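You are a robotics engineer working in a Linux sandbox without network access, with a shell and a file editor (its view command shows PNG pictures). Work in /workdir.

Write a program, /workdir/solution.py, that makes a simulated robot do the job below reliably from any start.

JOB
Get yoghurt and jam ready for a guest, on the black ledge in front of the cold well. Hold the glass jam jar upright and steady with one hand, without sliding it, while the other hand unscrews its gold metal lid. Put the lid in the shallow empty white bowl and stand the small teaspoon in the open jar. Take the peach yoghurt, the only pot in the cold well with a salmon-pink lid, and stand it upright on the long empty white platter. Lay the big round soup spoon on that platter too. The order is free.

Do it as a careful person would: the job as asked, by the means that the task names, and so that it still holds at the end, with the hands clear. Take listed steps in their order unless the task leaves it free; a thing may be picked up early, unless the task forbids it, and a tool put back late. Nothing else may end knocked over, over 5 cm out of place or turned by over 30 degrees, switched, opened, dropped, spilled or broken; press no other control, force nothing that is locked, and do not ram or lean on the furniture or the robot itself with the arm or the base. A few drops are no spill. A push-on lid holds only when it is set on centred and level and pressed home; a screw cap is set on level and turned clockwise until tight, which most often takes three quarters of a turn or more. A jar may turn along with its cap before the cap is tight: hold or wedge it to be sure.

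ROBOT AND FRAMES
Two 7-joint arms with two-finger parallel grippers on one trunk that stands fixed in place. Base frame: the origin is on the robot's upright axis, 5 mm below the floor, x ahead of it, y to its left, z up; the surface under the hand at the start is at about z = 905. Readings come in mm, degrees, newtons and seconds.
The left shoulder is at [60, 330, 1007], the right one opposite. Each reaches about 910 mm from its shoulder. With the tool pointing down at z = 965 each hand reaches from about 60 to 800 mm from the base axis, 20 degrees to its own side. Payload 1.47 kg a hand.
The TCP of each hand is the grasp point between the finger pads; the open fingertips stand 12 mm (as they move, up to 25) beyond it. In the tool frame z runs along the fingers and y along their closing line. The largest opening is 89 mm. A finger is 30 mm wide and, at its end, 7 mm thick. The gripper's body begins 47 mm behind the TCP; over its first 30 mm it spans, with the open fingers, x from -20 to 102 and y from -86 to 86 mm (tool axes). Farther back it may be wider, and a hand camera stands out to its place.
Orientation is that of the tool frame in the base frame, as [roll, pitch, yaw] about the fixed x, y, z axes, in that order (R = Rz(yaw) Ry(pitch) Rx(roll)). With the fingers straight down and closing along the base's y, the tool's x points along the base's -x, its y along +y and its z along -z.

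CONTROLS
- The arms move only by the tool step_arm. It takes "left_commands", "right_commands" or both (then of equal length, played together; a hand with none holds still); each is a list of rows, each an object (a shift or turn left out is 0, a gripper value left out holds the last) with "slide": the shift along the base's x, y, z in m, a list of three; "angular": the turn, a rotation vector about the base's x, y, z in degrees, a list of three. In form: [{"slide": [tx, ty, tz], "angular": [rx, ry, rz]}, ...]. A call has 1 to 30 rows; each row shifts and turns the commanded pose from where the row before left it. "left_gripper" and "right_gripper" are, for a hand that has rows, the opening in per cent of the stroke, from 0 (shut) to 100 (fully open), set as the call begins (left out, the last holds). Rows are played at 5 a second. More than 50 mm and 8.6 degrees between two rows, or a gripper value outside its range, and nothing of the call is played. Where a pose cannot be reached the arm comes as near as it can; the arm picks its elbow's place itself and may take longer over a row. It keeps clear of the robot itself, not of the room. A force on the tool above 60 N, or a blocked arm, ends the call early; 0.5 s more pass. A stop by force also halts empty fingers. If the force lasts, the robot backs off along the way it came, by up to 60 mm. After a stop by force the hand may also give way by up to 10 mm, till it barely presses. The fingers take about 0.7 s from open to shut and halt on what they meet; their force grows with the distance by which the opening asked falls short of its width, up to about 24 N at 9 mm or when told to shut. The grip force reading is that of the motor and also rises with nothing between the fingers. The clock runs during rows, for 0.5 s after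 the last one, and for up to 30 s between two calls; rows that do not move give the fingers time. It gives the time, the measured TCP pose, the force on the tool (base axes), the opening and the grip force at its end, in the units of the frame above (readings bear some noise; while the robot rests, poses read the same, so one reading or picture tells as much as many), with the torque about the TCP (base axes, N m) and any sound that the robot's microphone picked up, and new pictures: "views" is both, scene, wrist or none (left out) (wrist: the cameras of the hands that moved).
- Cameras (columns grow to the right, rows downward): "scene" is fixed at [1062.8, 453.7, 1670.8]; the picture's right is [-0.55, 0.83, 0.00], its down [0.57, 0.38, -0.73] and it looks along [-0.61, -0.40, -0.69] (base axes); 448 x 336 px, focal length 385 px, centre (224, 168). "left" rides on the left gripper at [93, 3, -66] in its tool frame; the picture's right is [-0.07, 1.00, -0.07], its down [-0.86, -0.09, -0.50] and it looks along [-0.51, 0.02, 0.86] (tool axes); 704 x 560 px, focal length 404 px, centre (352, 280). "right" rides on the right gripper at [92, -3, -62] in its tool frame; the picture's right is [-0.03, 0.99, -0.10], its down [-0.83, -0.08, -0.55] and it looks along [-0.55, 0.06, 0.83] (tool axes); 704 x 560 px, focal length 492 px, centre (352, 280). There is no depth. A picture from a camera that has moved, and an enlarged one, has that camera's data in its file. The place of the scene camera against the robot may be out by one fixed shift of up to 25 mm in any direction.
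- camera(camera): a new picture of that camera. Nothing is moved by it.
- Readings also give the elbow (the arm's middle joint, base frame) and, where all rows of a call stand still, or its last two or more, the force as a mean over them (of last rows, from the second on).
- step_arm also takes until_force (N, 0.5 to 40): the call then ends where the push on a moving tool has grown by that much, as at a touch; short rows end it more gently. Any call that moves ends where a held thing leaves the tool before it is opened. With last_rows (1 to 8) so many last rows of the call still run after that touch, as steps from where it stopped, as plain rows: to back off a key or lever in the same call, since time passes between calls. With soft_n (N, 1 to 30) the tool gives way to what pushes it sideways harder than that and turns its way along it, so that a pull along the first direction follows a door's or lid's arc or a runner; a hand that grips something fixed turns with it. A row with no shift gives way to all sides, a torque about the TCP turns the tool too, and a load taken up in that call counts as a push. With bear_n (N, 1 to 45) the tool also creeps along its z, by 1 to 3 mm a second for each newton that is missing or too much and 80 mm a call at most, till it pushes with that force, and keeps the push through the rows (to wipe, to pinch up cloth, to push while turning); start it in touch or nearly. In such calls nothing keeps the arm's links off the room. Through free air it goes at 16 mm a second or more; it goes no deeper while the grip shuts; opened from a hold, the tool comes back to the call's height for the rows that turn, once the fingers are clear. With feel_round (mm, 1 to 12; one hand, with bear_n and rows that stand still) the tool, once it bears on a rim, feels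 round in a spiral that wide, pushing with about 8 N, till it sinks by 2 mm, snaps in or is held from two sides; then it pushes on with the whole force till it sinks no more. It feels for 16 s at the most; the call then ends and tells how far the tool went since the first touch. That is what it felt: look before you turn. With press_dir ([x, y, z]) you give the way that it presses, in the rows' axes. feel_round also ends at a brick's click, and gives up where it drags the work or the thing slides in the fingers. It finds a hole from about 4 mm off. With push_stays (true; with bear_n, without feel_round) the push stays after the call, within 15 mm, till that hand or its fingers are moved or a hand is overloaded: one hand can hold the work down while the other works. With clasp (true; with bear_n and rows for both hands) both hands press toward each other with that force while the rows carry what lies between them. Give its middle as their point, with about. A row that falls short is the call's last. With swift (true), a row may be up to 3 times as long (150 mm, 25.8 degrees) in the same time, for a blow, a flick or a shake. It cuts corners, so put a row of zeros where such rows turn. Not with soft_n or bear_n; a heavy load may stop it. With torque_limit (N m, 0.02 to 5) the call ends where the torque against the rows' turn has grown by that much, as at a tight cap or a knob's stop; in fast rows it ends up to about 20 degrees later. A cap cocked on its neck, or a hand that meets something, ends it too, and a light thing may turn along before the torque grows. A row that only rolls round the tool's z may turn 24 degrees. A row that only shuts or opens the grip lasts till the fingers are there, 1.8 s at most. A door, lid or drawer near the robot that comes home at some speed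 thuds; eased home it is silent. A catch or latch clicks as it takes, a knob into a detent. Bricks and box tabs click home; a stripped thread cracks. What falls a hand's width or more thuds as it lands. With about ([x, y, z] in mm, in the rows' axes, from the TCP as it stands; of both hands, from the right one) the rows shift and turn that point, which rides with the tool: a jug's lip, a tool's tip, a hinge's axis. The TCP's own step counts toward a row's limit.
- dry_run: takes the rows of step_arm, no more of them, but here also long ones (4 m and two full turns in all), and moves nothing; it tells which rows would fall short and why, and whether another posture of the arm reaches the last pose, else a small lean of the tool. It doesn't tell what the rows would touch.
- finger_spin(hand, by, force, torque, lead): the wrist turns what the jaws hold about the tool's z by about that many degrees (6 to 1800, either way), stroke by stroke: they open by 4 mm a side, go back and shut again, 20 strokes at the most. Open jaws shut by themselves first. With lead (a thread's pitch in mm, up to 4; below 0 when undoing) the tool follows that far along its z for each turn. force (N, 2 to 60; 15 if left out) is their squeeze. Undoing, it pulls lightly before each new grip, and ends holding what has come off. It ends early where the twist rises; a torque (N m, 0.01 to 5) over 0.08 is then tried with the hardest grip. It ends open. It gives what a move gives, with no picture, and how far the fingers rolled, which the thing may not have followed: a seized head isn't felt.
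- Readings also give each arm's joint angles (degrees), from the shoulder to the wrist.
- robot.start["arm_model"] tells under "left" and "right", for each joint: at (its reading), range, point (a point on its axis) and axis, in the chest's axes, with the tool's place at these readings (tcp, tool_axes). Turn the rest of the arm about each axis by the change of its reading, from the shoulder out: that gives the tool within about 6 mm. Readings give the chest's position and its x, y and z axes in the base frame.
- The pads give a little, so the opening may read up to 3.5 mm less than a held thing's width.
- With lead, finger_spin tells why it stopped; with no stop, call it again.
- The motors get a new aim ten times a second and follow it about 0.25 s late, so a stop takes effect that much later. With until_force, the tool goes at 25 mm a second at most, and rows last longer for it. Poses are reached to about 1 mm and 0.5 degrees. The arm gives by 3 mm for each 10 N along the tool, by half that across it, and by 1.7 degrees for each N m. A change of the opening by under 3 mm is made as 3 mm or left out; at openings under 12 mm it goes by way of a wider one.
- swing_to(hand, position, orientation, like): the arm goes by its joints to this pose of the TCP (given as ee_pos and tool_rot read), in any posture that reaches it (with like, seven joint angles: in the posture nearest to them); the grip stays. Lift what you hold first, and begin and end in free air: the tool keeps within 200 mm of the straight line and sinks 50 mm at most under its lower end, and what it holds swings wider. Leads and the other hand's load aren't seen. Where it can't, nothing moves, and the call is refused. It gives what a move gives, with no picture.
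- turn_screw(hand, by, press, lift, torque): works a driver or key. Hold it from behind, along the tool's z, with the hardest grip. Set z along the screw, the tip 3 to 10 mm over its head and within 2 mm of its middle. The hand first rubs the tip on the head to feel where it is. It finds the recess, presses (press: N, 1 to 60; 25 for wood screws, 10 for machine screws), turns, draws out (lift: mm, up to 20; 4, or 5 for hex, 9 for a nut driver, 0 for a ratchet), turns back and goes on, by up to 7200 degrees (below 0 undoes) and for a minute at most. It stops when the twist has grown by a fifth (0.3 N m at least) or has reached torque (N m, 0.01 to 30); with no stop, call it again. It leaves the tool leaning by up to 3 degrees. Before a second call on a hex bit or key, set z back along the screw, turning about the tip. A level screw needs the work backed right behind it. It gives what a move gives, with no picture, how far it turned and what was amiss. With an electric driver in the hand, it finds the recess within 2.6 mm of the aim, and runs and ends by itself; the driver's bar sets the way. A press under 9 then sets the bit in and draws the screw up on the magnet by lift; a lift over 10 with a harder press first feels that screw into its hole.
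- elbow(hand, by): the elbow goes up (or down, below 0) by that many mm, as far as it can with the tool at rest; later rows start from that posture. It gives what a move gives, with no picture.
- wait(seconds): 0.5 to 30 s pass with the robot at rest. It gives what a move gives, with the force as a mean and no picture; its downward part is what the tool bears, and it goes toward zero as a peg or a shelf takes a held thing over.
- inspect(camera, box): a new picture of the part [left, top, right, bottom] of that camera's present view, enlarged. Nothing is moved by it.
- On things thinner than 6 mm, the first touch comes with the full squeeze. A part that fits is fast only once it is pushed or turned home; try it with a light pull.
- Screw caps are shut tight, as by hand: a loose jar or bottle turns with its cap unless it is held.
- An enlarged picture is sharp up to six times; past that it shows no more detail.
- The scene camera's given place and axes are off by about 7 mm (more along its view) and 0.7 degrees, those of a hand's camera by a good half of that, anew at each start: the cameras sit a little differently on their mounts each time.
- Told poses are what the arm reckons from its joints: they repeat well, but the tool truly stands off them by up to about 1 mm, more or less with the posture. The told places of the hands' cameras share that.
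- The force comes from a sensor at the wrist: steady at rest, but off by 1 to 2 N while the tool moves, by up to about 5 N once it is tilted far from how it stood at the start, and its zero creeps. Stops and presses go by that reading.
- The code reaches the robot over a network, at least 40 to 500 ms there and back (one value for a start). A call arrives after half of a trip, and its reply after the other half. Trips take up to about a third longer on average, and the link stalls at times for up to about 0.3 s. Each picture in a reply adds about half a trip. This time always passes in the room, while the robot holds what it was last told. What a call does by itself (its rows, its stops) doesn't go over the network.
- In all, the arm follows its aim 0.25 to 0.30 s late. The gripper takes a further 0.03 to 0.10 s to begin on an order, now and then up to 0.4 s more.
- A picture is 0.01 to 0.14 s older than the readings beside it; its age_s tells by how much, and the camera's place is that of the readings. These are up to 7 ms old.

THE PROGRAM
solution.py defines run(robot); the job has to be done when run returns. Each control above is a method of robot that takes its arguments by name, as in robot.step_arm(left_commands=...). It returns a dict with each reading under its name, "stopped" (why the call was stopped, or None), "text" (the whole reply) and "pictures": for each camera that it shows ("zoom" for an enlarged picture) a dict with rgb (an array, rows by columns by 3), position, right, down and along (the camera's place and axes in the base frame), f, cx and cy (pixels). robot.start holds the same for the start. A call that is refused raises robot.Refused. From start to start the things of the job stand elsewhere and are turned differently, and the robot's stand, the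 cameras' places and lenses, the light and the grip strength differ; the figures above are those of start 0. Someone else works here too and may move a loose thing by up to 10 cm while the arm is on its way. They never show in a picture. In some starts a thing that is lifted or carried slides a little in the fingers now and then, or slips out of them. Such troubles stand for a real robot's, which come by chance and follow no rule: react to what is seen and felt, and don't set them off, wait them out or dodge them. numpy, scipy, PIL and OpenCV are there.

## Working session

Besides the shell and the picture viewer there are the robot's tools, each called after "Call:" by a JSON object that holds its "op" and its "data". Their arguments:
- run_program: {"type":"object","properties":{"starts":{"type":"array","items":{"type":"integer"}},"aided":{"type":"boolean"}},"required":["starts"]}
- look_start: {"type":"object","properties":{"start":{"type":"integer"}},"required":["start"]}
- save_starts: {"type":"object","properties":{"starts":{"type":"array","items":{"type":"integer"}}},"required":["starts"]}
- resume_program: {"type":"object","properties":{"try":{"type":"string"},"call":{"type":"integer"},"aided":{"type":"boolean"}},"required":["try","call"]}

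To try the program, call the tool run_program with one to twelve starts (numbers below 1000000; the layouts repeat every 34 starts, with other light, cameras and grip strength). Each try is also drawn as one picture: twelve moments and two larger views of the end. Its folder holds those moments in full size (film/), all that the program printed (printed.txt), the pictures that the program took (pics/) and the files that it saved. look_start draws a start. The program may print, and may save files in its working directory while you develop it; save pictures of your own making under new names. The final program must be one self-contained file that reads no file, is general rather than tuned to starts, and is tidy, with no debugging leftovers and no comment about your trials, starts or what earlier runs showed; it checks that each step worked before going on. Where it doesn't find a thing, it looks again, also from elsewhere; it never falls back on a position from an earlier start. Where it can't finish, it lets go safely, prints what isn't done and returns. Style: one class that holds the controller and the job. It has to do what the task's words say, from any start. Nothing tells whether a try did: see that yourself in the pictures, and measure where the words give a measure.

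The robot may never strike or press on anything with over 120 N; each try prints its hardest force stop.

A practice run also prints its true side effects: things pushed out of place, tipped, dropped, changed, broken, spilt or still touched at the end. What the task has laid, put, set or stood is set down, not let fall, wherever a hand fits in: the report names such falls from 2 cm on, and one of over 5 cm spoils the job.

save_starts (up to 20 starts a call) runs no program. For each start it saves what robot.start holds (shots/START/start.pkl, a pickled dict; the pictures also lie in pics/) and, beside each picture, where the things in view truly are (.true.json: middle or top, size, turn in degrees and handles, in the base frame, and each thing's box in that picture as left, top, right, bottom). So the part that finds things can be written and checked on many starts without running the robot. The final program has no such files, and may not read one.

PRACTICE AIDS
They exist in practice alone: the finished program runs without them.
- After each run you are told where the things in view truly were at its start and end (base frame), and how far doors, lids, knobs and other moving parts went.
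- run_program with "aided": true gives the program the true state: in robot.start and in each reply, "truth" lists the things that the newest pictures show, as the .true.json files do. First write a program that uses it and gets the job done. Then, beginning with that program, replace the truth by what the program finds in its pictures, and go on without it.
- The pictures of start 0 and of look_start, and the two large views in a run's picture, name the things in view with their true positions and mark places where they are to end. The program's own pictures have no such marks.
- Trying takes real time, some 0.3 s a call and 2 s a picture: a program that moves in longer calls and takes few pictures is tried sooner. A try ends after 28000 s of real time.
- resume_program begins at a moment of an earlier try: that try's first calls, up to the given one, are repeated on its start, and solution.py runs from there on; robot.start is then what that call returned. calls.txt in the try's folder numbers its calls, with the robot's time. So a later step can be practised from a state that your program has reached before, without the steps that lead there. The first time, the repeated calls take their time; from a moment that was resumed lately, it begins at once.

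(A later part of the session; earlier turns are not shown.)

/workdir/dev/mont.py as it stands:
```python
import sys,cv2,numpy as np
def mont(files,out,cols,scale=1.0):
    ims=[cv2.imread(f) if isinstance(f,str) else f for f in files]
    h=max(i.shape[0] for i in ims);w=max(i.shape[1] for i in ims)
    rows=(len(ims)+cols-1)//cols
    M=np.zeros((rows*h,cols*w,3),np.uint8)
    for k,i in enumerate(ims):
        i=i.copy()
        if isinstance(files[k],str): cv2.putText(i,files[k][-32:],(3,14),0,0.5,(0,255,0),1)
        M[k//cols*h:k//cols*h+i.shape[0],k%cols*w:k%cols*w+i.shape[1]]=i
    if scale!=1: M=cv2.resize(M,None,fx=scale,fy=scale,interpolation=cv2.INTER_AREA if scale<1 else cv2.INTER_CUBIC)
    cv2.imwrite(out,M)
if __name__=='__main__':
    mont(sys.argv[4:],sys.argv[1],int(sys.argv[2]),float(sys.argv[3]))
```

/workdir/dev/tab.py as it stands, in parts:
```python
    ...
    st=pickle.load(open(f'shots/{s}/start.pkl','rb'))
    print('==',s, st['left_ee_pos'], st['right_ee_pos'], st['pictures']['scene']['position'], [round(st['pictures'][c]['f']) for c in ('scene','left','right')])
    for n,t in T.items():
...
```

View /tmp/m1.png

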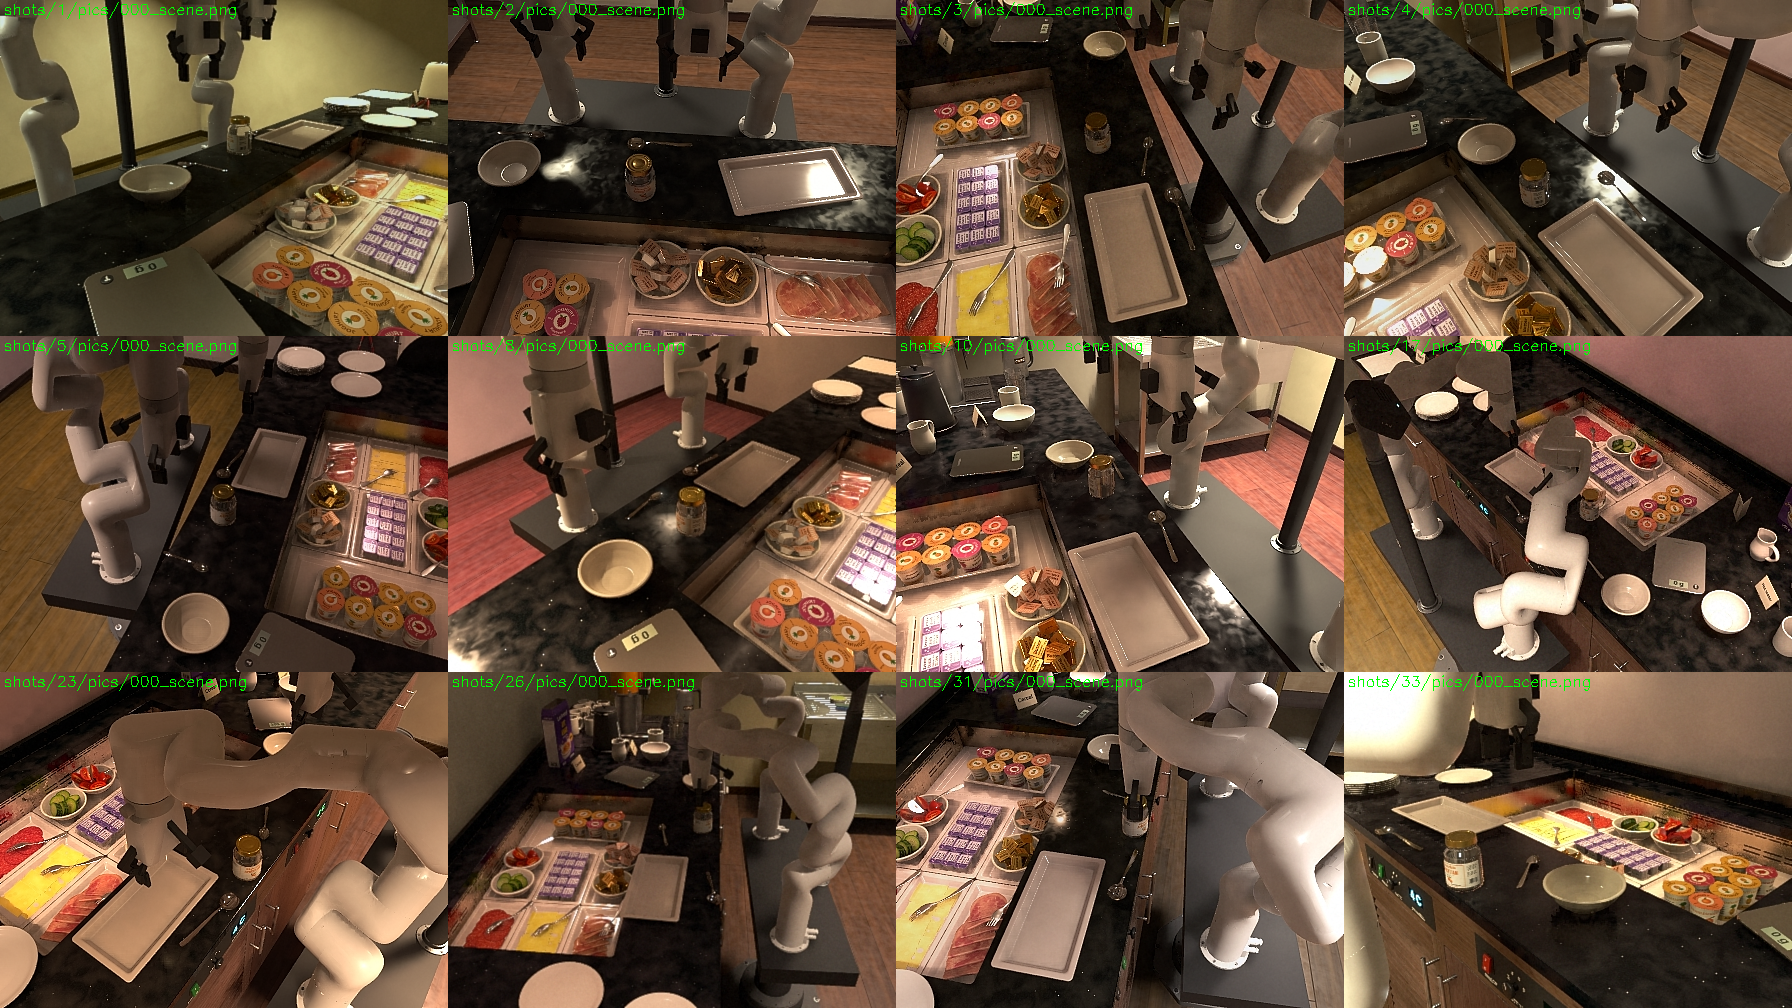

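View /tmp/m2.png

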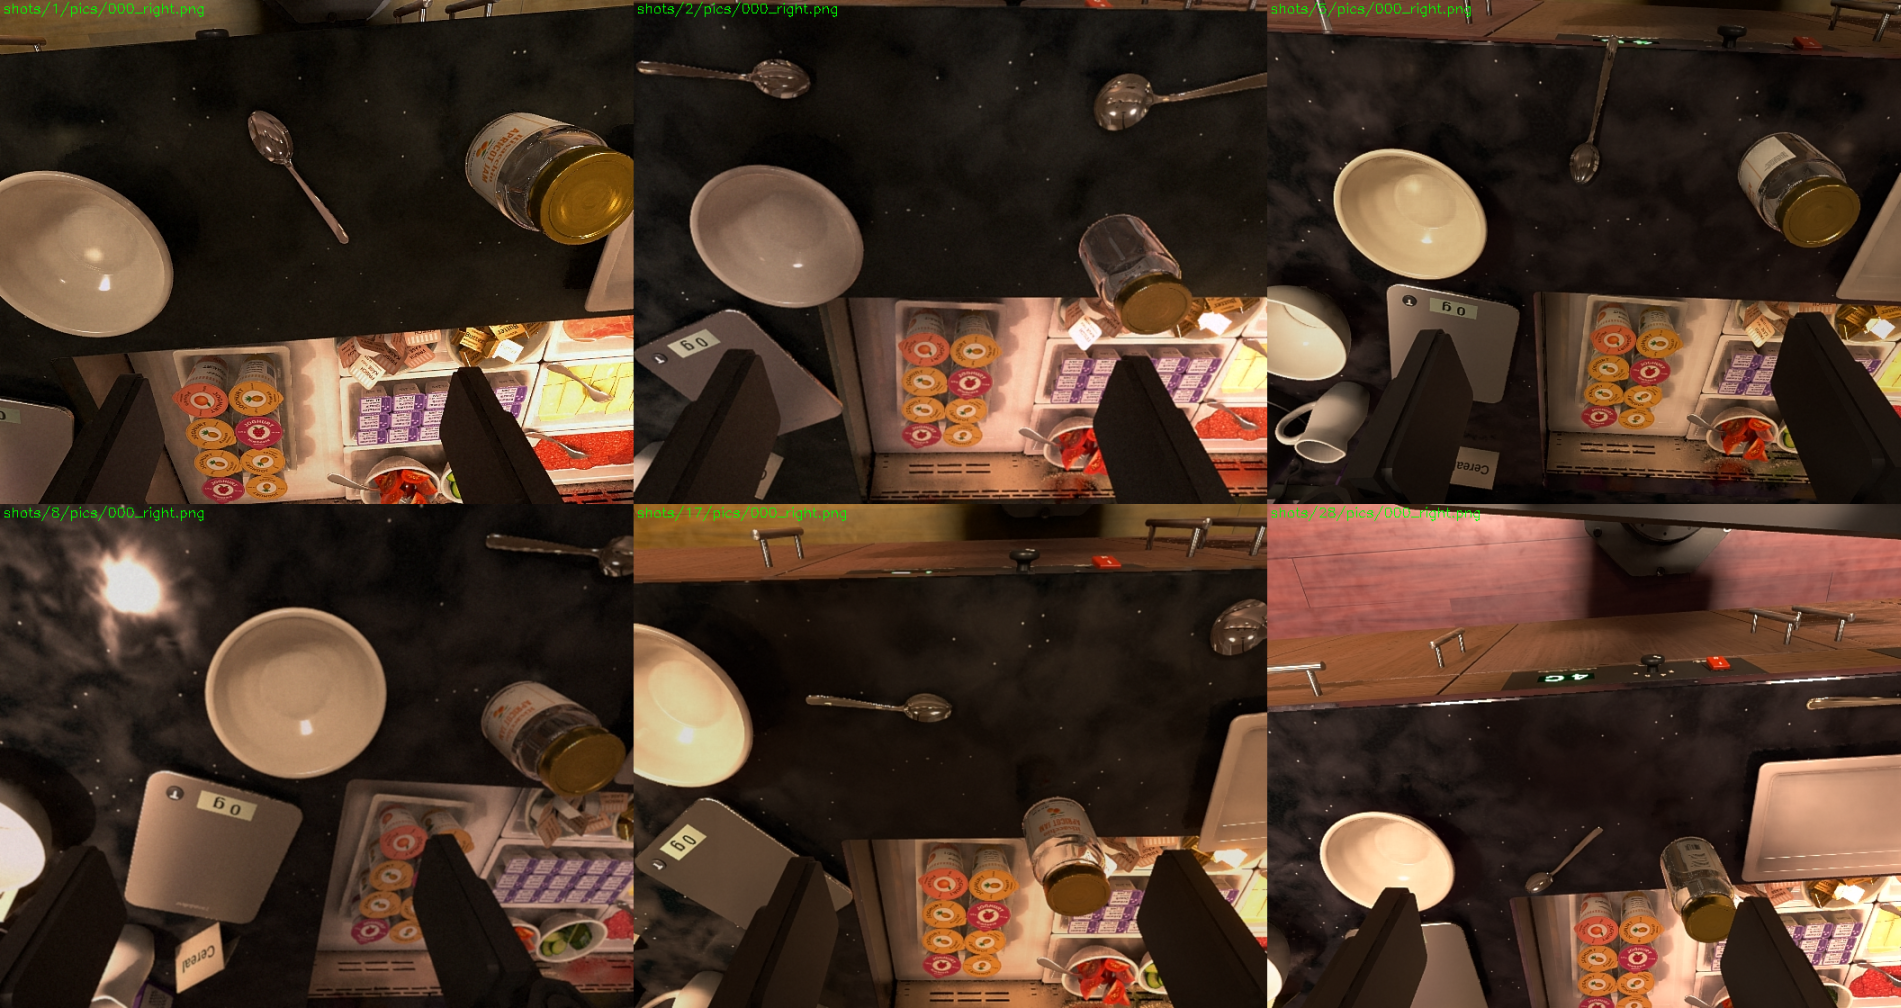

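```bash
cd /workdir && cat > dev/base.py <<'E'
import numpy as np, pickle, time
from scipy.spatial.transform import Rotation as Rot
def rpy2R(r): return Rot.from_euler('xyz',r,degrees=True).as_matrix()
def R2rpy(R): return [float(v) for v in Rot.from_matrix(R).as_euler('xyz',degrees=True)]
def rv(v): return Rot.from_rotvec(v,degrees=True).as_matrix()
DOWN=np.diag([-1.,1,-1])
def tool(yaw,lean=0):
    # lean>0: fingers point toward heading yaw, camera underneath/behind
    return rv([0,0,yaw])@rv([0,-lean,0])@DOWN
class B:
    def __init__(s,robot):
        s.r=robot; s.st=robot.start; s.n=0
    def pose(s,h): return np.array(s.st[h+'_ee_pos']),rpy2R(s.st[h+'_tool_rot'])
    def rows(s,h,p,R,v=45,w=8):
        p0,R0=s.pose(h)
        if R is None: R=R0
        d=np.array(p,float)-p0; a=Rot.from_matrix(R@R0.T).as_rotvec(degrees=True)
        n=int(max(1,np.ceil(np.linalg.norm(d)/v),np.ceil(np.linalg.norm(a)/w)))
        return [{'slide':list(d/n/1000),'angular':list(a/n)}]*n
    def move(s,h,p,R=None,v=45,w=8,g=None,**k):
        rows=s.rows(h,p,R,v,w)
        if g is not None: k[h+'_gripper']=g
        for i in range(0,len(rows),30):
            s.st=s.r.step_arm(**{h+'_commands':rows[i:i+30]},**k)
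            if s.st['stopped']: break
        s.say(h,'move %s'%np.round(p,1))
        return s.st
    def say(s,h,w):
        t=s.st
        print(w,h,'t',t['time_s'],t[h+'_ee_pos'],t[h+'_tool_rot'],'F',t[h+'_force'],'T',t[h+'_torque'],'w',t[h+'_width'],t[h+'_grasp_force'],'q',t[h+'_joint angles'],'STOP' if t['stopped'] else '',t['stopped'] or '')
        extra=[l for l in t['text'].split('\n') if not l.startswith(('left_','right_','time_s','chest'))]
        if extra: print('    ',extra)
    def grip(s,h,g,n=1):
        s.st=s.r.step_arm(**{h+'_commands':[{}]*n,h+'_gripper':g}); s.say(h,'grip %s'%g)
    def swing(s,h,p,R,like=None):
        k={} if like is None else {'like':[float(x) for x in like]}
        s.st=s.r.swing_to(hand=h,position=[float(x) for x in p],orientation=R2rpy(R),**k); s.say(h,'swing')
    def pic(s,c,name):
        t=s.r.camera(camera=c); P=t['pictures'][c]
        pickle.dump({'pic':P,'st':{k:v for k,v in s.st.items() if k not in('pictures',)},'truth':t.get('truth')},open(name+'.pkl','wb'))
        return t
E
cat dev/base.py > solution.py; cat >> solution.py <<'E'
def run(robot):
    b=B(robot)
    print(dir(robot))
    print(robot.start.get('truth'))
    b.move('left',[420,100,1400],tool(0,-30))
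    R=np.array([[1,0,0],[0,0,-1],[0,1,0.]]).T
    R=np.array([[-1,0,0],[0,0,1],[0,1,0.]]).T
    t=robot.dry_run(right_commands=b.rows('right',[400,170,1150],R))
    print({k:v for k,v in t.items()})
    b.move('right',[400,170,1150],R)
    t=b.pic('left','side'); print({k:v for k,v in t.items() if k not in('pictures','truth')})
    b.pic('scene','sc')
    b.grip('right',0)
    b.pic('left','side_shut')
    b.move('right',[350,170,1150],rv([0,90,0])@R,g=80)
    b.pic('left','top')
    b.move('right',[400,170,1150],R)
    b.move('right',[350,170,1150],rv([0,-90,0])@R,g=100)
    b.pic('left','bottom')
    t=robot.dry_run(left_commands=[{'slide':[0,0,-0.01]}]*30)
    print({k:v for k,v in t.items()})
    t=robot.dry_run(left_commands=[{'slide':[0.02,0,0]}]*30)
    print({k:v for k,v in t.items()})
E
```

```text
(no output)
```

Call:
{"op": "run_program", "data": {"starts": [0], "aided": true}}

```text
start 0: the program ran to its end; ended at 19 s after 14 calls; force stops 0; side effects: none; picture: runs/003_start0/film.png
truly, at the start (base frame, mm): apricot jam jar middle [551.0, 44.0, 956.0], turned 161.0 degrees; lid middle [551.0, 44.0, 1004.0], turned 161.0 degrees; spare bowl top [476.0, -377.0, 911.0], turned 2.0 degrees; teaspoon middle [482.0, -205.0, 912.0], turned -68.0 degrees; jam top [551.0, 44.0, 909.0], turned 161.0 degrees; peach yoghurt pot middle [748.0, -274.0, 808.0], turned -23.0 degrees; spare platter middle [499.0, 369.0, 915.0], turned -19.0 degrees; soup spoon middle [417.0, 173.0, 914.0], turned -179.0 degrees; fridge switch middle [324.0, -56.0, 798.0], turned to 10.0 degrees (shut -10.0, open 10.0); spare bowl middle [476.0, -377.0, 930.0], turned 2.0 degrees; fridge thermostat middle [310.0, -140.0, 795.0], turned to -25.0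 degrees (shut -75.0, open 75.0); foil lid middle [657.0, -25.0, 832.0], its own corners [[628.0, -27.0, 834.0], [664.0, -54.0, 841.0], [686.0, -23.0, 831.0], [651.0, 2.0, 824.0]], 100% lying open
truly, at the end (base frame, mm): apricot jam jar middle [551.0, 44.0, 956.0], turned 161.0 degrees; lid middle [551.0, 44.0, 1004.0], turned 161.0 degrees; spare bowl top [476.0, -377.0, 911.0], turned 2.0 degrees; teaspoon middle [482.0, -205.0, 912.0], turned -68.0 degrees; peach yoghurt pot middle [748.0, -274.0, 808.0], turned -23.0 degrees; spare platter middle [499.0, 369.0, 915.0], turned -19.0 degrees; soup spoon middle [417.0, 173.0, 914.0], turned -179.0 degrees; cold well thermostat middle [354.0, 378.0, 795.0], turned to -25.0 degrees (shut -75.0, open 75.0)
truly, parts that move: fridge switch turns from -10 (shut) to 10 (open) degrees: 10 at the start, 10 to 10 on the way, 10 at the end; fridge thermostat turns from -75 (shut) to 75 (open) degrees: -25 at the start, -25 to -25 on the way, -25 at the end; cold well thermostat turns from -75 (shut) to 75 (open) degrees: -25 at the start, -25 to -25 on the way, -25 at the end
0, 914.0]]}, {'name': 'cold well thermostat', 'centre': [354.0, 378.0, 795.0], 'handles': [[351.0, 378.0, 795.0]], 'moves': 'turns', 'axis': [1.0, -0.09, 0.0], 'pivot': [367.0, 377.0, 795.0], 'now': -25.0, 'shut_open': [-75.0, 75.0]}, {'name': 'fridge switch', 'centre': [324.0, -56.0, 798.0], 'moves': 'turns', 'axis': [0.09, 1.0, 0.0], 'pivot': [328.0, -56.0, 797.0], 'now': 10.0, 'shut_open': [-10.0, 10.0]}], 'pictures': {}}
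{'stopped': None, 'text': 'left hand would fall short: row 1, 2, 3, 4, 5, 6, 7, 8, 9, 10, 11, 12, 13, 14, 15, 16, 17, 18, 19, 20, 21, 22, 23, 24, 25, 26, 27, 28, 29, 30 (row 1: the arm is stretched; short by 18.0 mm and 0.0 degrees; no clear posture reaches the last pose from here)', 'left hand would fall short': 'row 1, 2, 3, 4, 5, 6, 7, 8, 9, 10, 11, 12, 13, 14, 15, 16, 17, 18, 19, 20, 21, 22, 23, 24, 25, 26, 27, 28, 29, 30 (row 1: the arm is stretched; short by 18.0 mm and 0.0 degrees; no clear posture reaches the last pose from here)', 'truth': [{'name': 'apricot jam jar', 'centre': [551.0, 44.0, 956.0], 'size': [72.0, 72.0, 103.0], 'yaw': 161.0, 'tilt': 0, 'foot_top_z': [905.0, 1008.0]}, {'name': 'lid', 'centre': [551.0, 44.0, 1004.0], 'size': [61.0, 61.0, 14.0], 'yaw': 161.0, 'tilt': 0, 'foot_top_z': [997.0, 1011.0]}, {'name': 'spare bowl', 'top': [476.0, -377.0, 911.0], 'size': [59.0, 59.0], 'yaw': 2.0}, {'name': 'teaspoon', 'centre': [482.0, -205.0, 912.0], 'size': [140.0, 29.0, 14.0], 'yaw': -68.0, 'tilt': 0, 'foot_top_z': [905.0, 919.0], 'handles': [[475.0, -187.0, 912.0]]}, {'name': 'jam', 'top': [551.0, 44.0, 909.0], 'size': [49.0, 49.0], 'yaw': 161.0}, {'name': 'peach yoghurt pot', 'centre': [748.0, -274.0, 808.0], 'size': [71.0, 71.0, 66.0], 'yaw': -23.0, 'tilt': 0, 'foot_top_z': [775.0, 841.0]}, {'name': 'spare platter', 'centre': [499.0, 369.0, 915.0], 'size': [324.0, 175.0, 21.0], 'yaw': -19.0, 'tilt': 0, 'foot_top_z': [905.0, 926.0]}, {'name': 'soup spoon', 'centre': [417.0, 173.0, 914.0], 'size': [177.0, 45.0, 18.0], 'yaw': -179.0, 'tilt': 0, 'foot_top_z': [905.0, 923.0], 'handles': [[442.0, 174.0, 914.0]]}, {'name': 'cold well thermostat', 'centre': [354.0, 378.0, 795.0], 'handles': [[351.0, 378.0, 795.0]], 'moves': 'turns', 'axis': [1.0, -0.09, 0.0],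 'pivot': [367.0, 377.0, 795.0], 'now': -25.0, 'shut_open': [-75.0, 75.0]}, {'name': 'fridge switch', 'centre': [324.0, -56.0, 798.0], 'moves': 'turns', 'axis': [0.09, 1.0, 0.0], 'pivot': [328.0, -56.0, 797.0], 'now': 10.0, 'shut_open': [-10.0, 10.0]}], 'pictures': {}}
```

```bash
cd /workdir; ls runs/003_start0 runs/003_start0/*/; cut -c1-520 runs/003_start0/printed.txt; cat runs/003_start0/calls.txt | cut -c1-200; python3 dev/mont.py /tmp/m1.png 2 1 runs/003_start0/pics/00[1-9]*left.png
```

```text
runs/003_start0:
bottom.pkl
calls.txt
film
film.png
pics
printed.txt
sc.pkl
side.pkl
side_shut.pkl
solution.py
top.pkl

runs/003_start0/film/:
00_0s.png
01_0s.png
02_6s.png
03_6s.png
04_6s.png
05_6s.png
06_12s.png
07_12s.png
08_18s.png
09_18s.png
10_19s.png
11_19s.png

runs/003_start0/pics/:
000_left.json
000_left.png
000_right.json
000_right.png
000_scene.json
000_scene.png
005_left.json
005_left.png
006_scene.json
006_scene.png
008_left.json
008_left.png
011_left.json
011_left.png
015_left.json
015_left.png
['Refused', '__class__', '__copy__', '__deepcopy__', '__delattr__', '__dict__', '__dir__', '__doc__', '__eq__', '__firstlineno__', '__format__', '__ge__', '__getattr__', '__getattribute__', '__getstate__', '__gt__', '__hash__', '__init__', '__init_subclass__', '__le__', '__lt__', '__module__', '__ne__', '__new__', '__reduce__', '__reduce_ex__', '__repr__', '__setattr__', '__sizeof__', '__static_attributes__', '__str__', '__subclasshook__', '__weakref__', '_answer', '_n', 'start']
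[{'name': 'apricot jam jar', 'centre': [551.0, 44.0, 956.0], 'size': [72.0, 72.0, 103.0], 'yaw': 161.0, 'tilt': 0, 'foot_top_z': [905.0, 1008.0]}, {'name': 'lid', 'centre': [551.0, 44.0, 1004.0], 'size': [61.0, 61.0, 14.0], 'yaw': 161.0, 'tilt': 0, 'foot_top_z': [997.0, 1011.0]}, {'name': 'spare bowl', 'top': [476.0, -377.0, 911.0], 'size': [59.0, 59.0], 'yaw': 2.0}, {'name': 'teaspoon', 'centre': [482.0, -205.0, 912.0], 'size': [140.0, 29.0, 14.0], 'yaw': -68.0, 'tilt': 0, 'foot_top_z': [905.0, 919.0], 'handles': 
move [ 420  100 1400] left t 2.0 [371.3, 158.8, 1309.8] [-180.0, -12.3, 179.9] F [-0.7, 0.5, 0.1] T [-0.07, -0.07, 0.01] w 88.8 0.0 q [47.0, 22.8, -59.3, 25.7, 35.4, 150.0, -162.7]  
     ['left hand out of reach, approached as far as the arm can: row 3 (row 3: the arm is stretched; short by 39.0 mm and 6.0 degrees)', "left joints allow a turn about the tool's z of: [10.0, -340.0]"]
{'stopped': None, 'text': 'every row is in reach', 'every row is in reach': '', 'truth': [{'name': 'apricot jam jar', 'centre': [551.0, 44.0, 956.0], 'size': [72.0, 72.0, 103.0], 'yaw': 161.0, 'tilt': 0, 'foot_top_z': [905.0, 1008.0]}, {'name': 'lid', 'centre': [551.0, 44.0, 1004.0], 'size': [61.0, 61.0, 14.0], 'yaw': 161.0, 'tilt': 0, 'foot_top_z': [997.0, 1011.0]}, {'name': 'spare bowl', 'top': [476.0, -377.0, 911.0], 'size': [59.0, 59.0], 'yaw': 2.0}, {'name': 'teaspoon', 'centre': [482.0, -205.0, 912.0], 'size'
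move [ 400  170 1150] right t 5.6 [399.8, 170.8, 1150.3] [90.1, 0.3, -179.9] F [0.6, -0.3, 0.6] T [-0.06, 0.01, 0.07] w 88.8 0.1 q [149.0, -70.4, -74.4, 129.1, 21.0, -10.6, -176.4]  
     ["right joints allow a turn about the tool's z of: [360.0, -90.0]"]
{'stopped': None, 'text': 'taken', 'taken': ''}
grip 0 right t 8.0 [400.0, 170.6, 1150.0] [90.0, 0.3, -180.0] F [0.2, 0.0, 0.2] T [-0.02, 0.02, 0.01] w 0.0 18.8 q [149.1, -70.7, -74.4, 129.2, 20.9, -10.8, -176.5]  
     ["right joints allow a turn about the tool's z of: [360.0, -90.0]"]
move [ 350  170 1150] right t 11.6 [349.3, 170.7, 1150.1] [-93.9, -89.6, 3.8] F [0.2, 0.4, 0.3] T [-0.03, 0.01, 0.01] w 71.2 0.0 q [154.2, -78.1, -64.4, 131.6, 51.3, -23.3, -116.5]  
     ["right joints allow a turn about the tool's z of: [330.0, -200.0]"]
move [ 400  170 1150] right t 15.2 [401.5, 169.2, 1150.8] [90.0, 0.2, -179.9] F [0.3, -0.3, 0.6] T [-0.05, 0.01, 0.02] w 71.2 0.1 q [148.5, -70.3, -77.8, 129.9, 2.5, -10.3, -159.7]  
     ["right joints allow a turn about the tool's z of: [360.0, -90.0]"]
move [ 350  170 1150] right t 18.4 [348.7, 170.4, 1148.9] [-40.5, 89.8, 49.3] F [0.2, 0.1, 0.0] T [0.0, 0.01, 0.0] w 88.8 0.0 q [153.2, -38.4, -102.7, 126.5, -65.1, -36.6, -166.2]  
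     ["right joints allow a turn about the tool's z of: [360.0, -20.0]"]
{'stopped': None, 'text': 'every row is in reach', 'every row is in reach': '', 'truth': [{'name': 'apricot jam jar', 'centre': [551.0, 44.0, 956.0], 'size': [72.0, 72.0, 103.0], 'yaw': 161.0, 'tilt': 0, 'foot_top_z': [905.0, 1008.0]}, {'name': 'lid', 'centre': [551.0, 44.0, 1004.0], 'size': [61.0, 61.0, 14.0], 'yaw': 161.0, 'tilt': 0, 'foot_top_z': [997.0, 1011.0]}, {'name': 'spare bowl', 'top': [476.0, -377.0, 911.0], 'size': [59.0, 59.0], 'yaw': 2.0}, {'name': 'teaspoon', 'centre': [482.0, -205.0, 912.0], 'size'
{'stopped': None, 'text': 'left hand would fall short: row 1, 2, 3, 4, 5, 6, 7, 8, 9, 10, 11, 12, 13, 14, 15, 16, 17, 18, 19, 20, 21, 22, 23, 24, 25, 26, 27, 28, 29, 30 (row 1: the arm is stretched; short by 18.0 mm and 0.0 degrees; no clear posture reaches the last pose from here)', 'left hand would fall short': 'row 1, 2, 3, 4, 5, 6, 7, 8, 9, 10, 11, 12, 13, 14, 15, 16, 17, 18, 19, 20, 21, 22, 23, 24, 25, 26, 27, 28, 29, 30 (row 1: the arm is stretched; short by 18.0 mm and 0.0 degrees; no clear posture reaches t
1 2.0 s step_arm
2 2.3 s dry_run
3 5.6 s step_arm
4 5.8 s camera
5 6.3 s camera
6 8.0 s step_arm
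7 8.2 s camera
8 11.6 s step_arm
9 11.9 s camera
10 15.2 s step_arm
11 18.4 s step_arm
12 18.6 s camera
13 19.0 s dry_run
14 19.3 s dry_run
```

View /workdir/runs/003_start0/film.png

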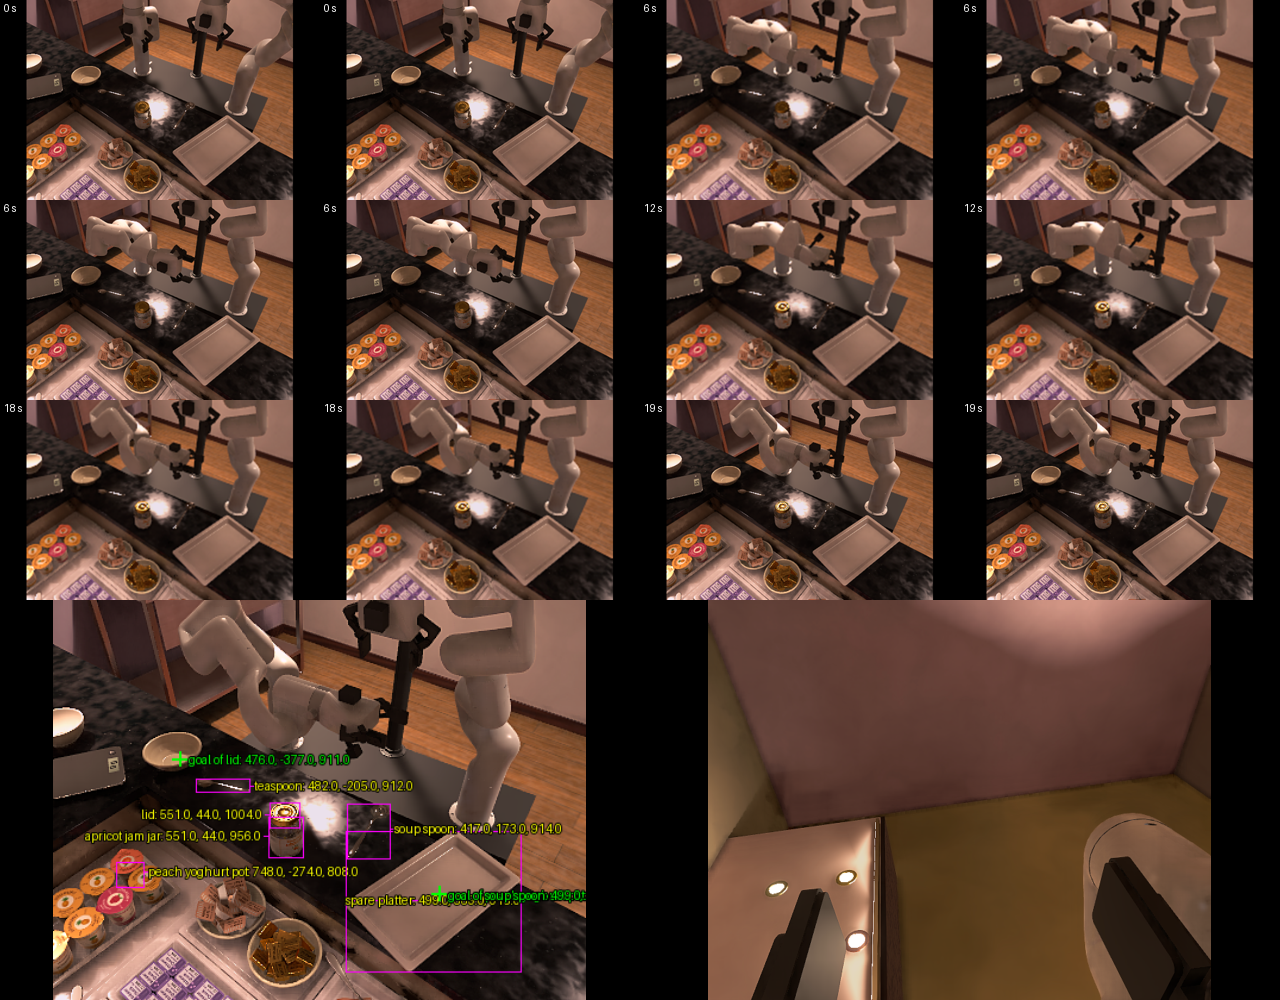

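```bash
cd /workdir && python3 dev/mont.py /tmp/m1.png 2 1 runs/003_start0/pics/0{05,08,11,15}_left.png
```

```text
(no output)
```

View /tmp/m1.png

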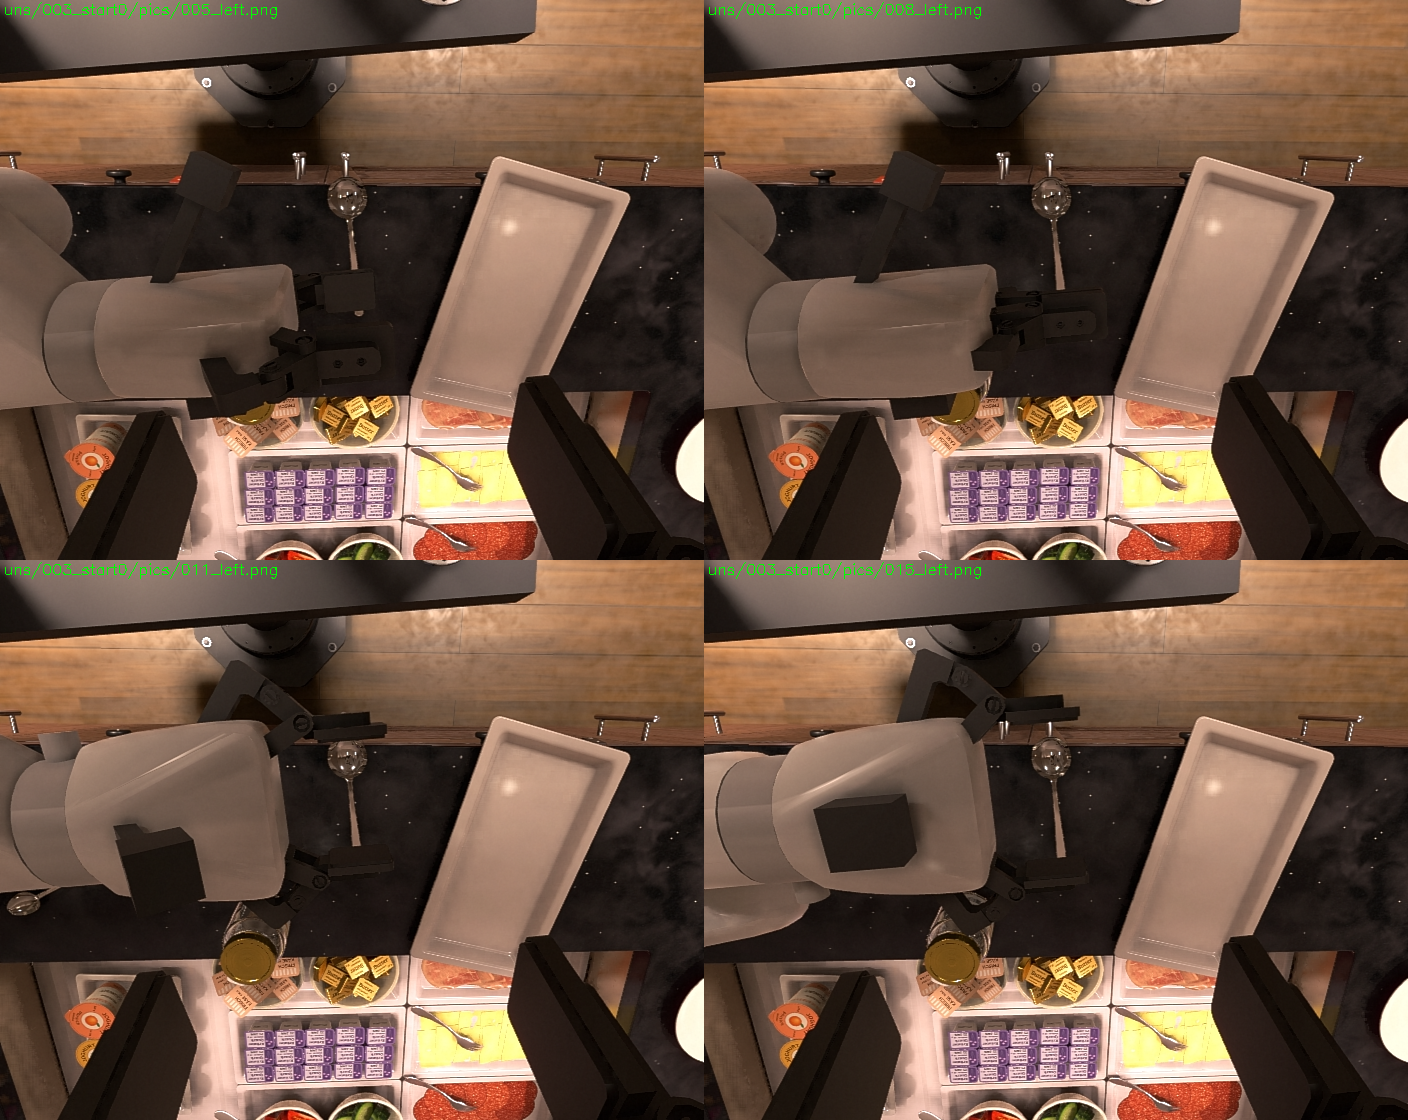

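```bash
cd /workdir && cat > dev/vis.py <<'E'
import numpy as np,cv2,pickle,json
def proj(P,X):
    d=np.asarray(X,float)-np.array(P['position']); z=d@np.array(P['along'])
    return np.stack([P['cx']+P['f']*(d@np.array(P['right']))/z,P['cy']+P['f']*(d@np.array(P['down']))/z],-1)
def ray(P,u,v):
    d=np.array(P['along'])+(u-P['cx'])/P['f']*np.array(P['right'])+(v-P['cy'])/P['f']*np.array(P['down'])
    return np.array(P['position']),d/np.linalg.norm(d)
def tri(rays):
    A=0;b=0
    for o,d in rays:
        M=np.eye(3)-np.outer(d,d);A=A+M;b=b+M@o
    return np.linalg.solve(A,b)
def loadpic(f):
    P=json.load(open(f[:-4]+'.json'));P['rgb']=cv2.imread(f)[...,::-1].copy();return P
E
cat > /tmp/a.py <<'E'
import sys;sys.path.insert(0,'dev')
from vis import *;from base import *
outs=[]
for n,ax,off in(('side',0,0),('bottom',1,0),('bottom',1,-55),('top',1,110)):
    D=pickle.load(open(f'runs/003_start0/{n}.pkl','rb'));P=D['pic'];st=D['st']
    p=np.array(st['right_ee_pos']);R=rpy2R(st['right_tool_rot'])
    S=3
    zz,xx=np.meshgrid(np.arange(-220,40,1/S),np.arange(130,-100,-1/S))
    X=p+zz[...,None]*R[:,2]+xx[...,None]*R[:,ax]+off*R[:,1-ax]
    uv=proj(P,X).astype(np.float32)
    im=cv2.remap(P['rgb'][...,::-1],uv[...,0]-.5,uv[...,1]-.5,cv2.INTER_CUBIC)
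    im=(255*(im/255.)**.55).astype(np.uint8)
    for z in range(-220,40,20):
        cv2.line(im,((z+220)*S,0),((z+220)*S,999),(0,160,0),1);cv2.putText(im,str(z),((z+220)*S,12),0,.4,(0,255,255))
    for x in range(-100,130,20):
        cv2.line(im,(0,(130-x)*S),(999,(130-x)*S),(0,160,0),1);cv2.putText(im,str(x),(0,(130-x)*S),0,.4,(0,255,255))
    outs.append(im)
from mont import mont
mont(outs,'/tmp/m1.png',2)
E
python3 /tmp/a.py
```

```text
(no output)
```

View /tmp/m1.png

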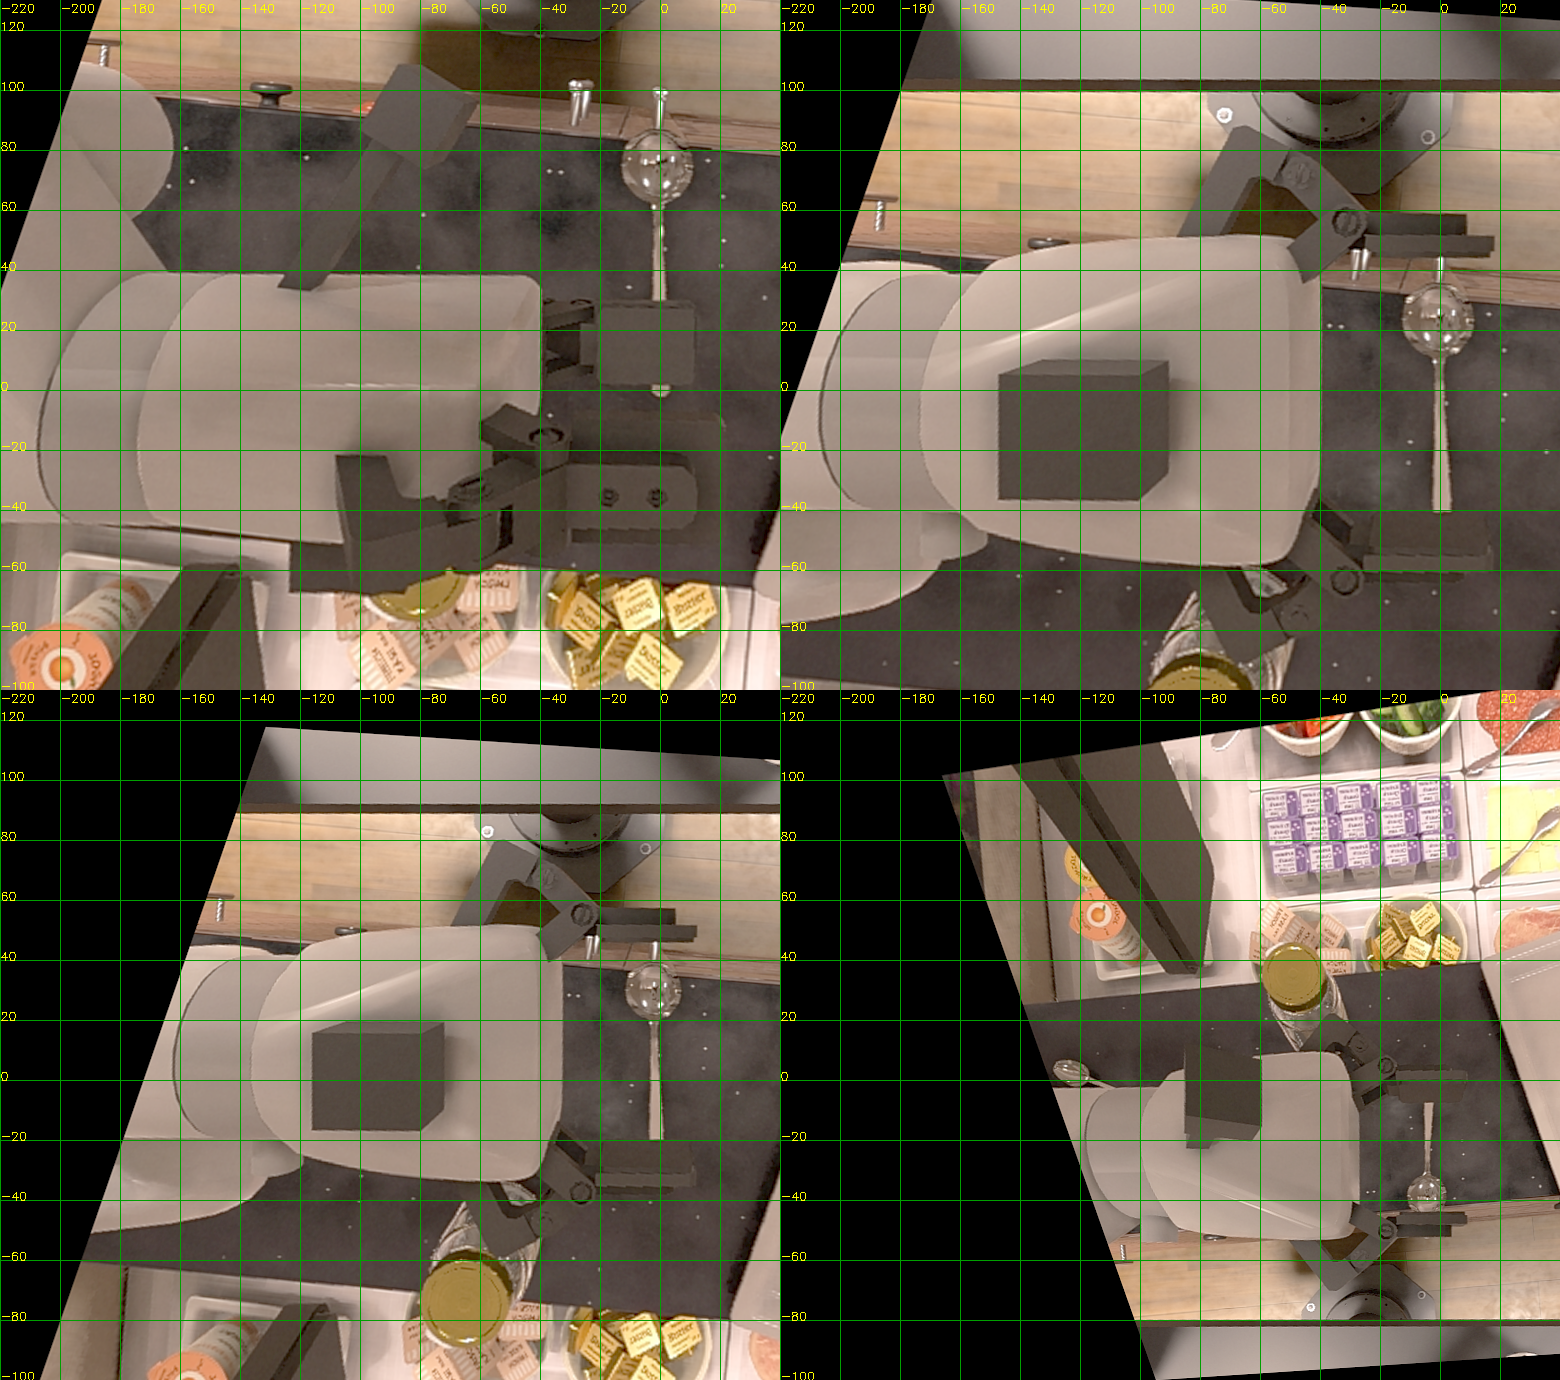

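```bash
cd /workdir && cat > dev/kin.py <<'E'
import numpy as np
from scipy.spatial.transform import Rotation as Rot
def arm_model(start,hand):
    m=start['arm_model'][hand]; C=np.array(start['chest axes']).T; o=np.array(start['chest position'])
    ax=np.array(m['axis'])@C.T
    return dict(at=np.radians(m['at']),range=np.radians(m['range']),point=np.array(m['point'])@C.T+o,
                axis=ax/np.linalg.norm(ax,axis=1,keepdims=True),tcp=C@m['tcp']+o,
                tool=Rot.from_matrix(C@np.array(m['tool_axes']).T).as_matrix())
def fk(m,q):
    q=np.atleast_2d(q); n=len(q)
    R=np.tile(np.eye(3),(n,1,1)); t=np.zeros((n,3)); P=[];A=[]
    for j in range(7):
        a,p=m['axis'][j],m['point'][j]
        P.append(R@p+t);A.append(R@a)
        K=np.cross(np.eye(3),a); d=(q[:,j]-m['at'][j])[:,None,None]
        R=R@(np.eye(3)+np.sin(d)*K+(1-np.cos(d))*(K@K))
        t=P[-1]-R@p
    return R@m['tcp']+t,R@m['tool'],np.stack(P,1),np.stack(A,1)
def ik(m,q,p,R,it=30):
    q=np.array(np.atleast_2d(q),float); L=300.
    for k in range(it+1):
        t,T,P,A=fk(m,q)
        e=np.concatenate([(p-t)/L,Rot.from_matrix(R@T.transpose(0,2,1)).as_rotvec()],1)
        err=np.linalg.norm(e,axis=1)
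        if k==it or err.max()<1e-4: break
        J=np.concatenate([np.cross(A,t[:,None]-P)/L,A],2)
        dq=(J@np.linalg.solve(J.transpose(0,2,1)@J+1e-3*np.eye(6),e[...,None]))[...,0]
        dq*=np.minimum(1,.4/np.maximum(np.abs(dq).max(1,keepdims=True),1e-9))
        q=np.clip(q+dq,*m['range'].T)
    return q,err<2e-3
def arm_balls(m,q):
    t,T,P,A=fk(m,q)
    S,E,W=P[:,1],P[:,3],P[:,5]
    U=S+A[:,2]*np.sum((E-S)*A[:,2],1,keepdims=True)
    F=W+A[:,4]*np.sum((E-W)*A[:,4],1,keepdims=True)
    z=T[:,:,2]; H=t+z*np.sum((W-t)*z,1,keepdims=True)
    B=[(S+k*A[:,1],58) for k in(-50,50)]+[(S+(U-S)*k,62) for k in(.25,.5,.75)]+[(E+k*A[:,3],54) for k in(-45,0,45)]
    B+=[(F+(W-F)*k,52) for k in(.2,.35,.5,.65,.8)]+[(W+k*A[:,5],45) for k in(-40,0,40)]+[(H+k*z,46) for k in(0,35,70)]
    return np.stack([b[0] for b in B],1),np.array([b[1] for b in B],float)
E
cat > /tmp/a.py <<'E'
import sys;sys.path.insert(0,'dev')
from vis import *;from base import *;from kin import *
from mont import mont
st=pickle.load(open('shots/0/start.pkl','rb'))
m=arm_model(st,'right')
for q in ([149.1, -70.7, -74.4, 129.2, 20.9, -10.8, -176.5],[153.2, -38.4, -102.7, 126.5, -65.1, -36.6, -166.2]):
    t,T,_,_=fk(m,np.radians(q));print(t,R2rpy(T[0]))
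outs=[]
for s in (17,5,26,1,2,8):
    st=pickle.load(open(f'shots/{s}/start.pkl','rb'));P=st['pictures']['scene']
    im=cv2.resize(P['rgb'][...,::-1],None,fx=1.5,fy=1.5)
    for h in('left','right'):
        m=arm_model(st,h);c,r=arm_balls(m,m['at'])
        for X,rr in zip(c[0],r):
            uv=proj(P,X)*1.5;d=(X-P['position'])@P['along']
            cv2.circle(im,tuple(int(x) for x in uv),int(1.5*rr*P['f']/d),(0,255,0),1)
    for z in range(740,1800,100): cv2.circle(im,tuple(int(x) for x in proj(P,[-60,0,z])*1.5),2,(0,0,255),-1)
    outs.append(im)
mont(outs,'/tmp/m1.png',3)
R=[]
for s,u,v in((2,666-448,90),(4,1706-1344,154),(10,1284-896,543-336),(3,1264-896,122)):
    R.append(ray(pickle.load(open(f'shots/{s}/start.pkl','rb'))['pictures']['scene'],u,v))
print(tri(R))
E
python3 /tmp/a.py
```

```text
[[ 399.88154328  170.47821155 1150.41204375]] [89.98666225455193, 0.2920914454861402, -179.97543880669556]
[[ 348.43853698  170.58990451 1149.36706823]] [-55.11875737449996, 89.69781809279695, 34.672403023358044]
[-124.02308221   -7.87342255  739.60038704]
```

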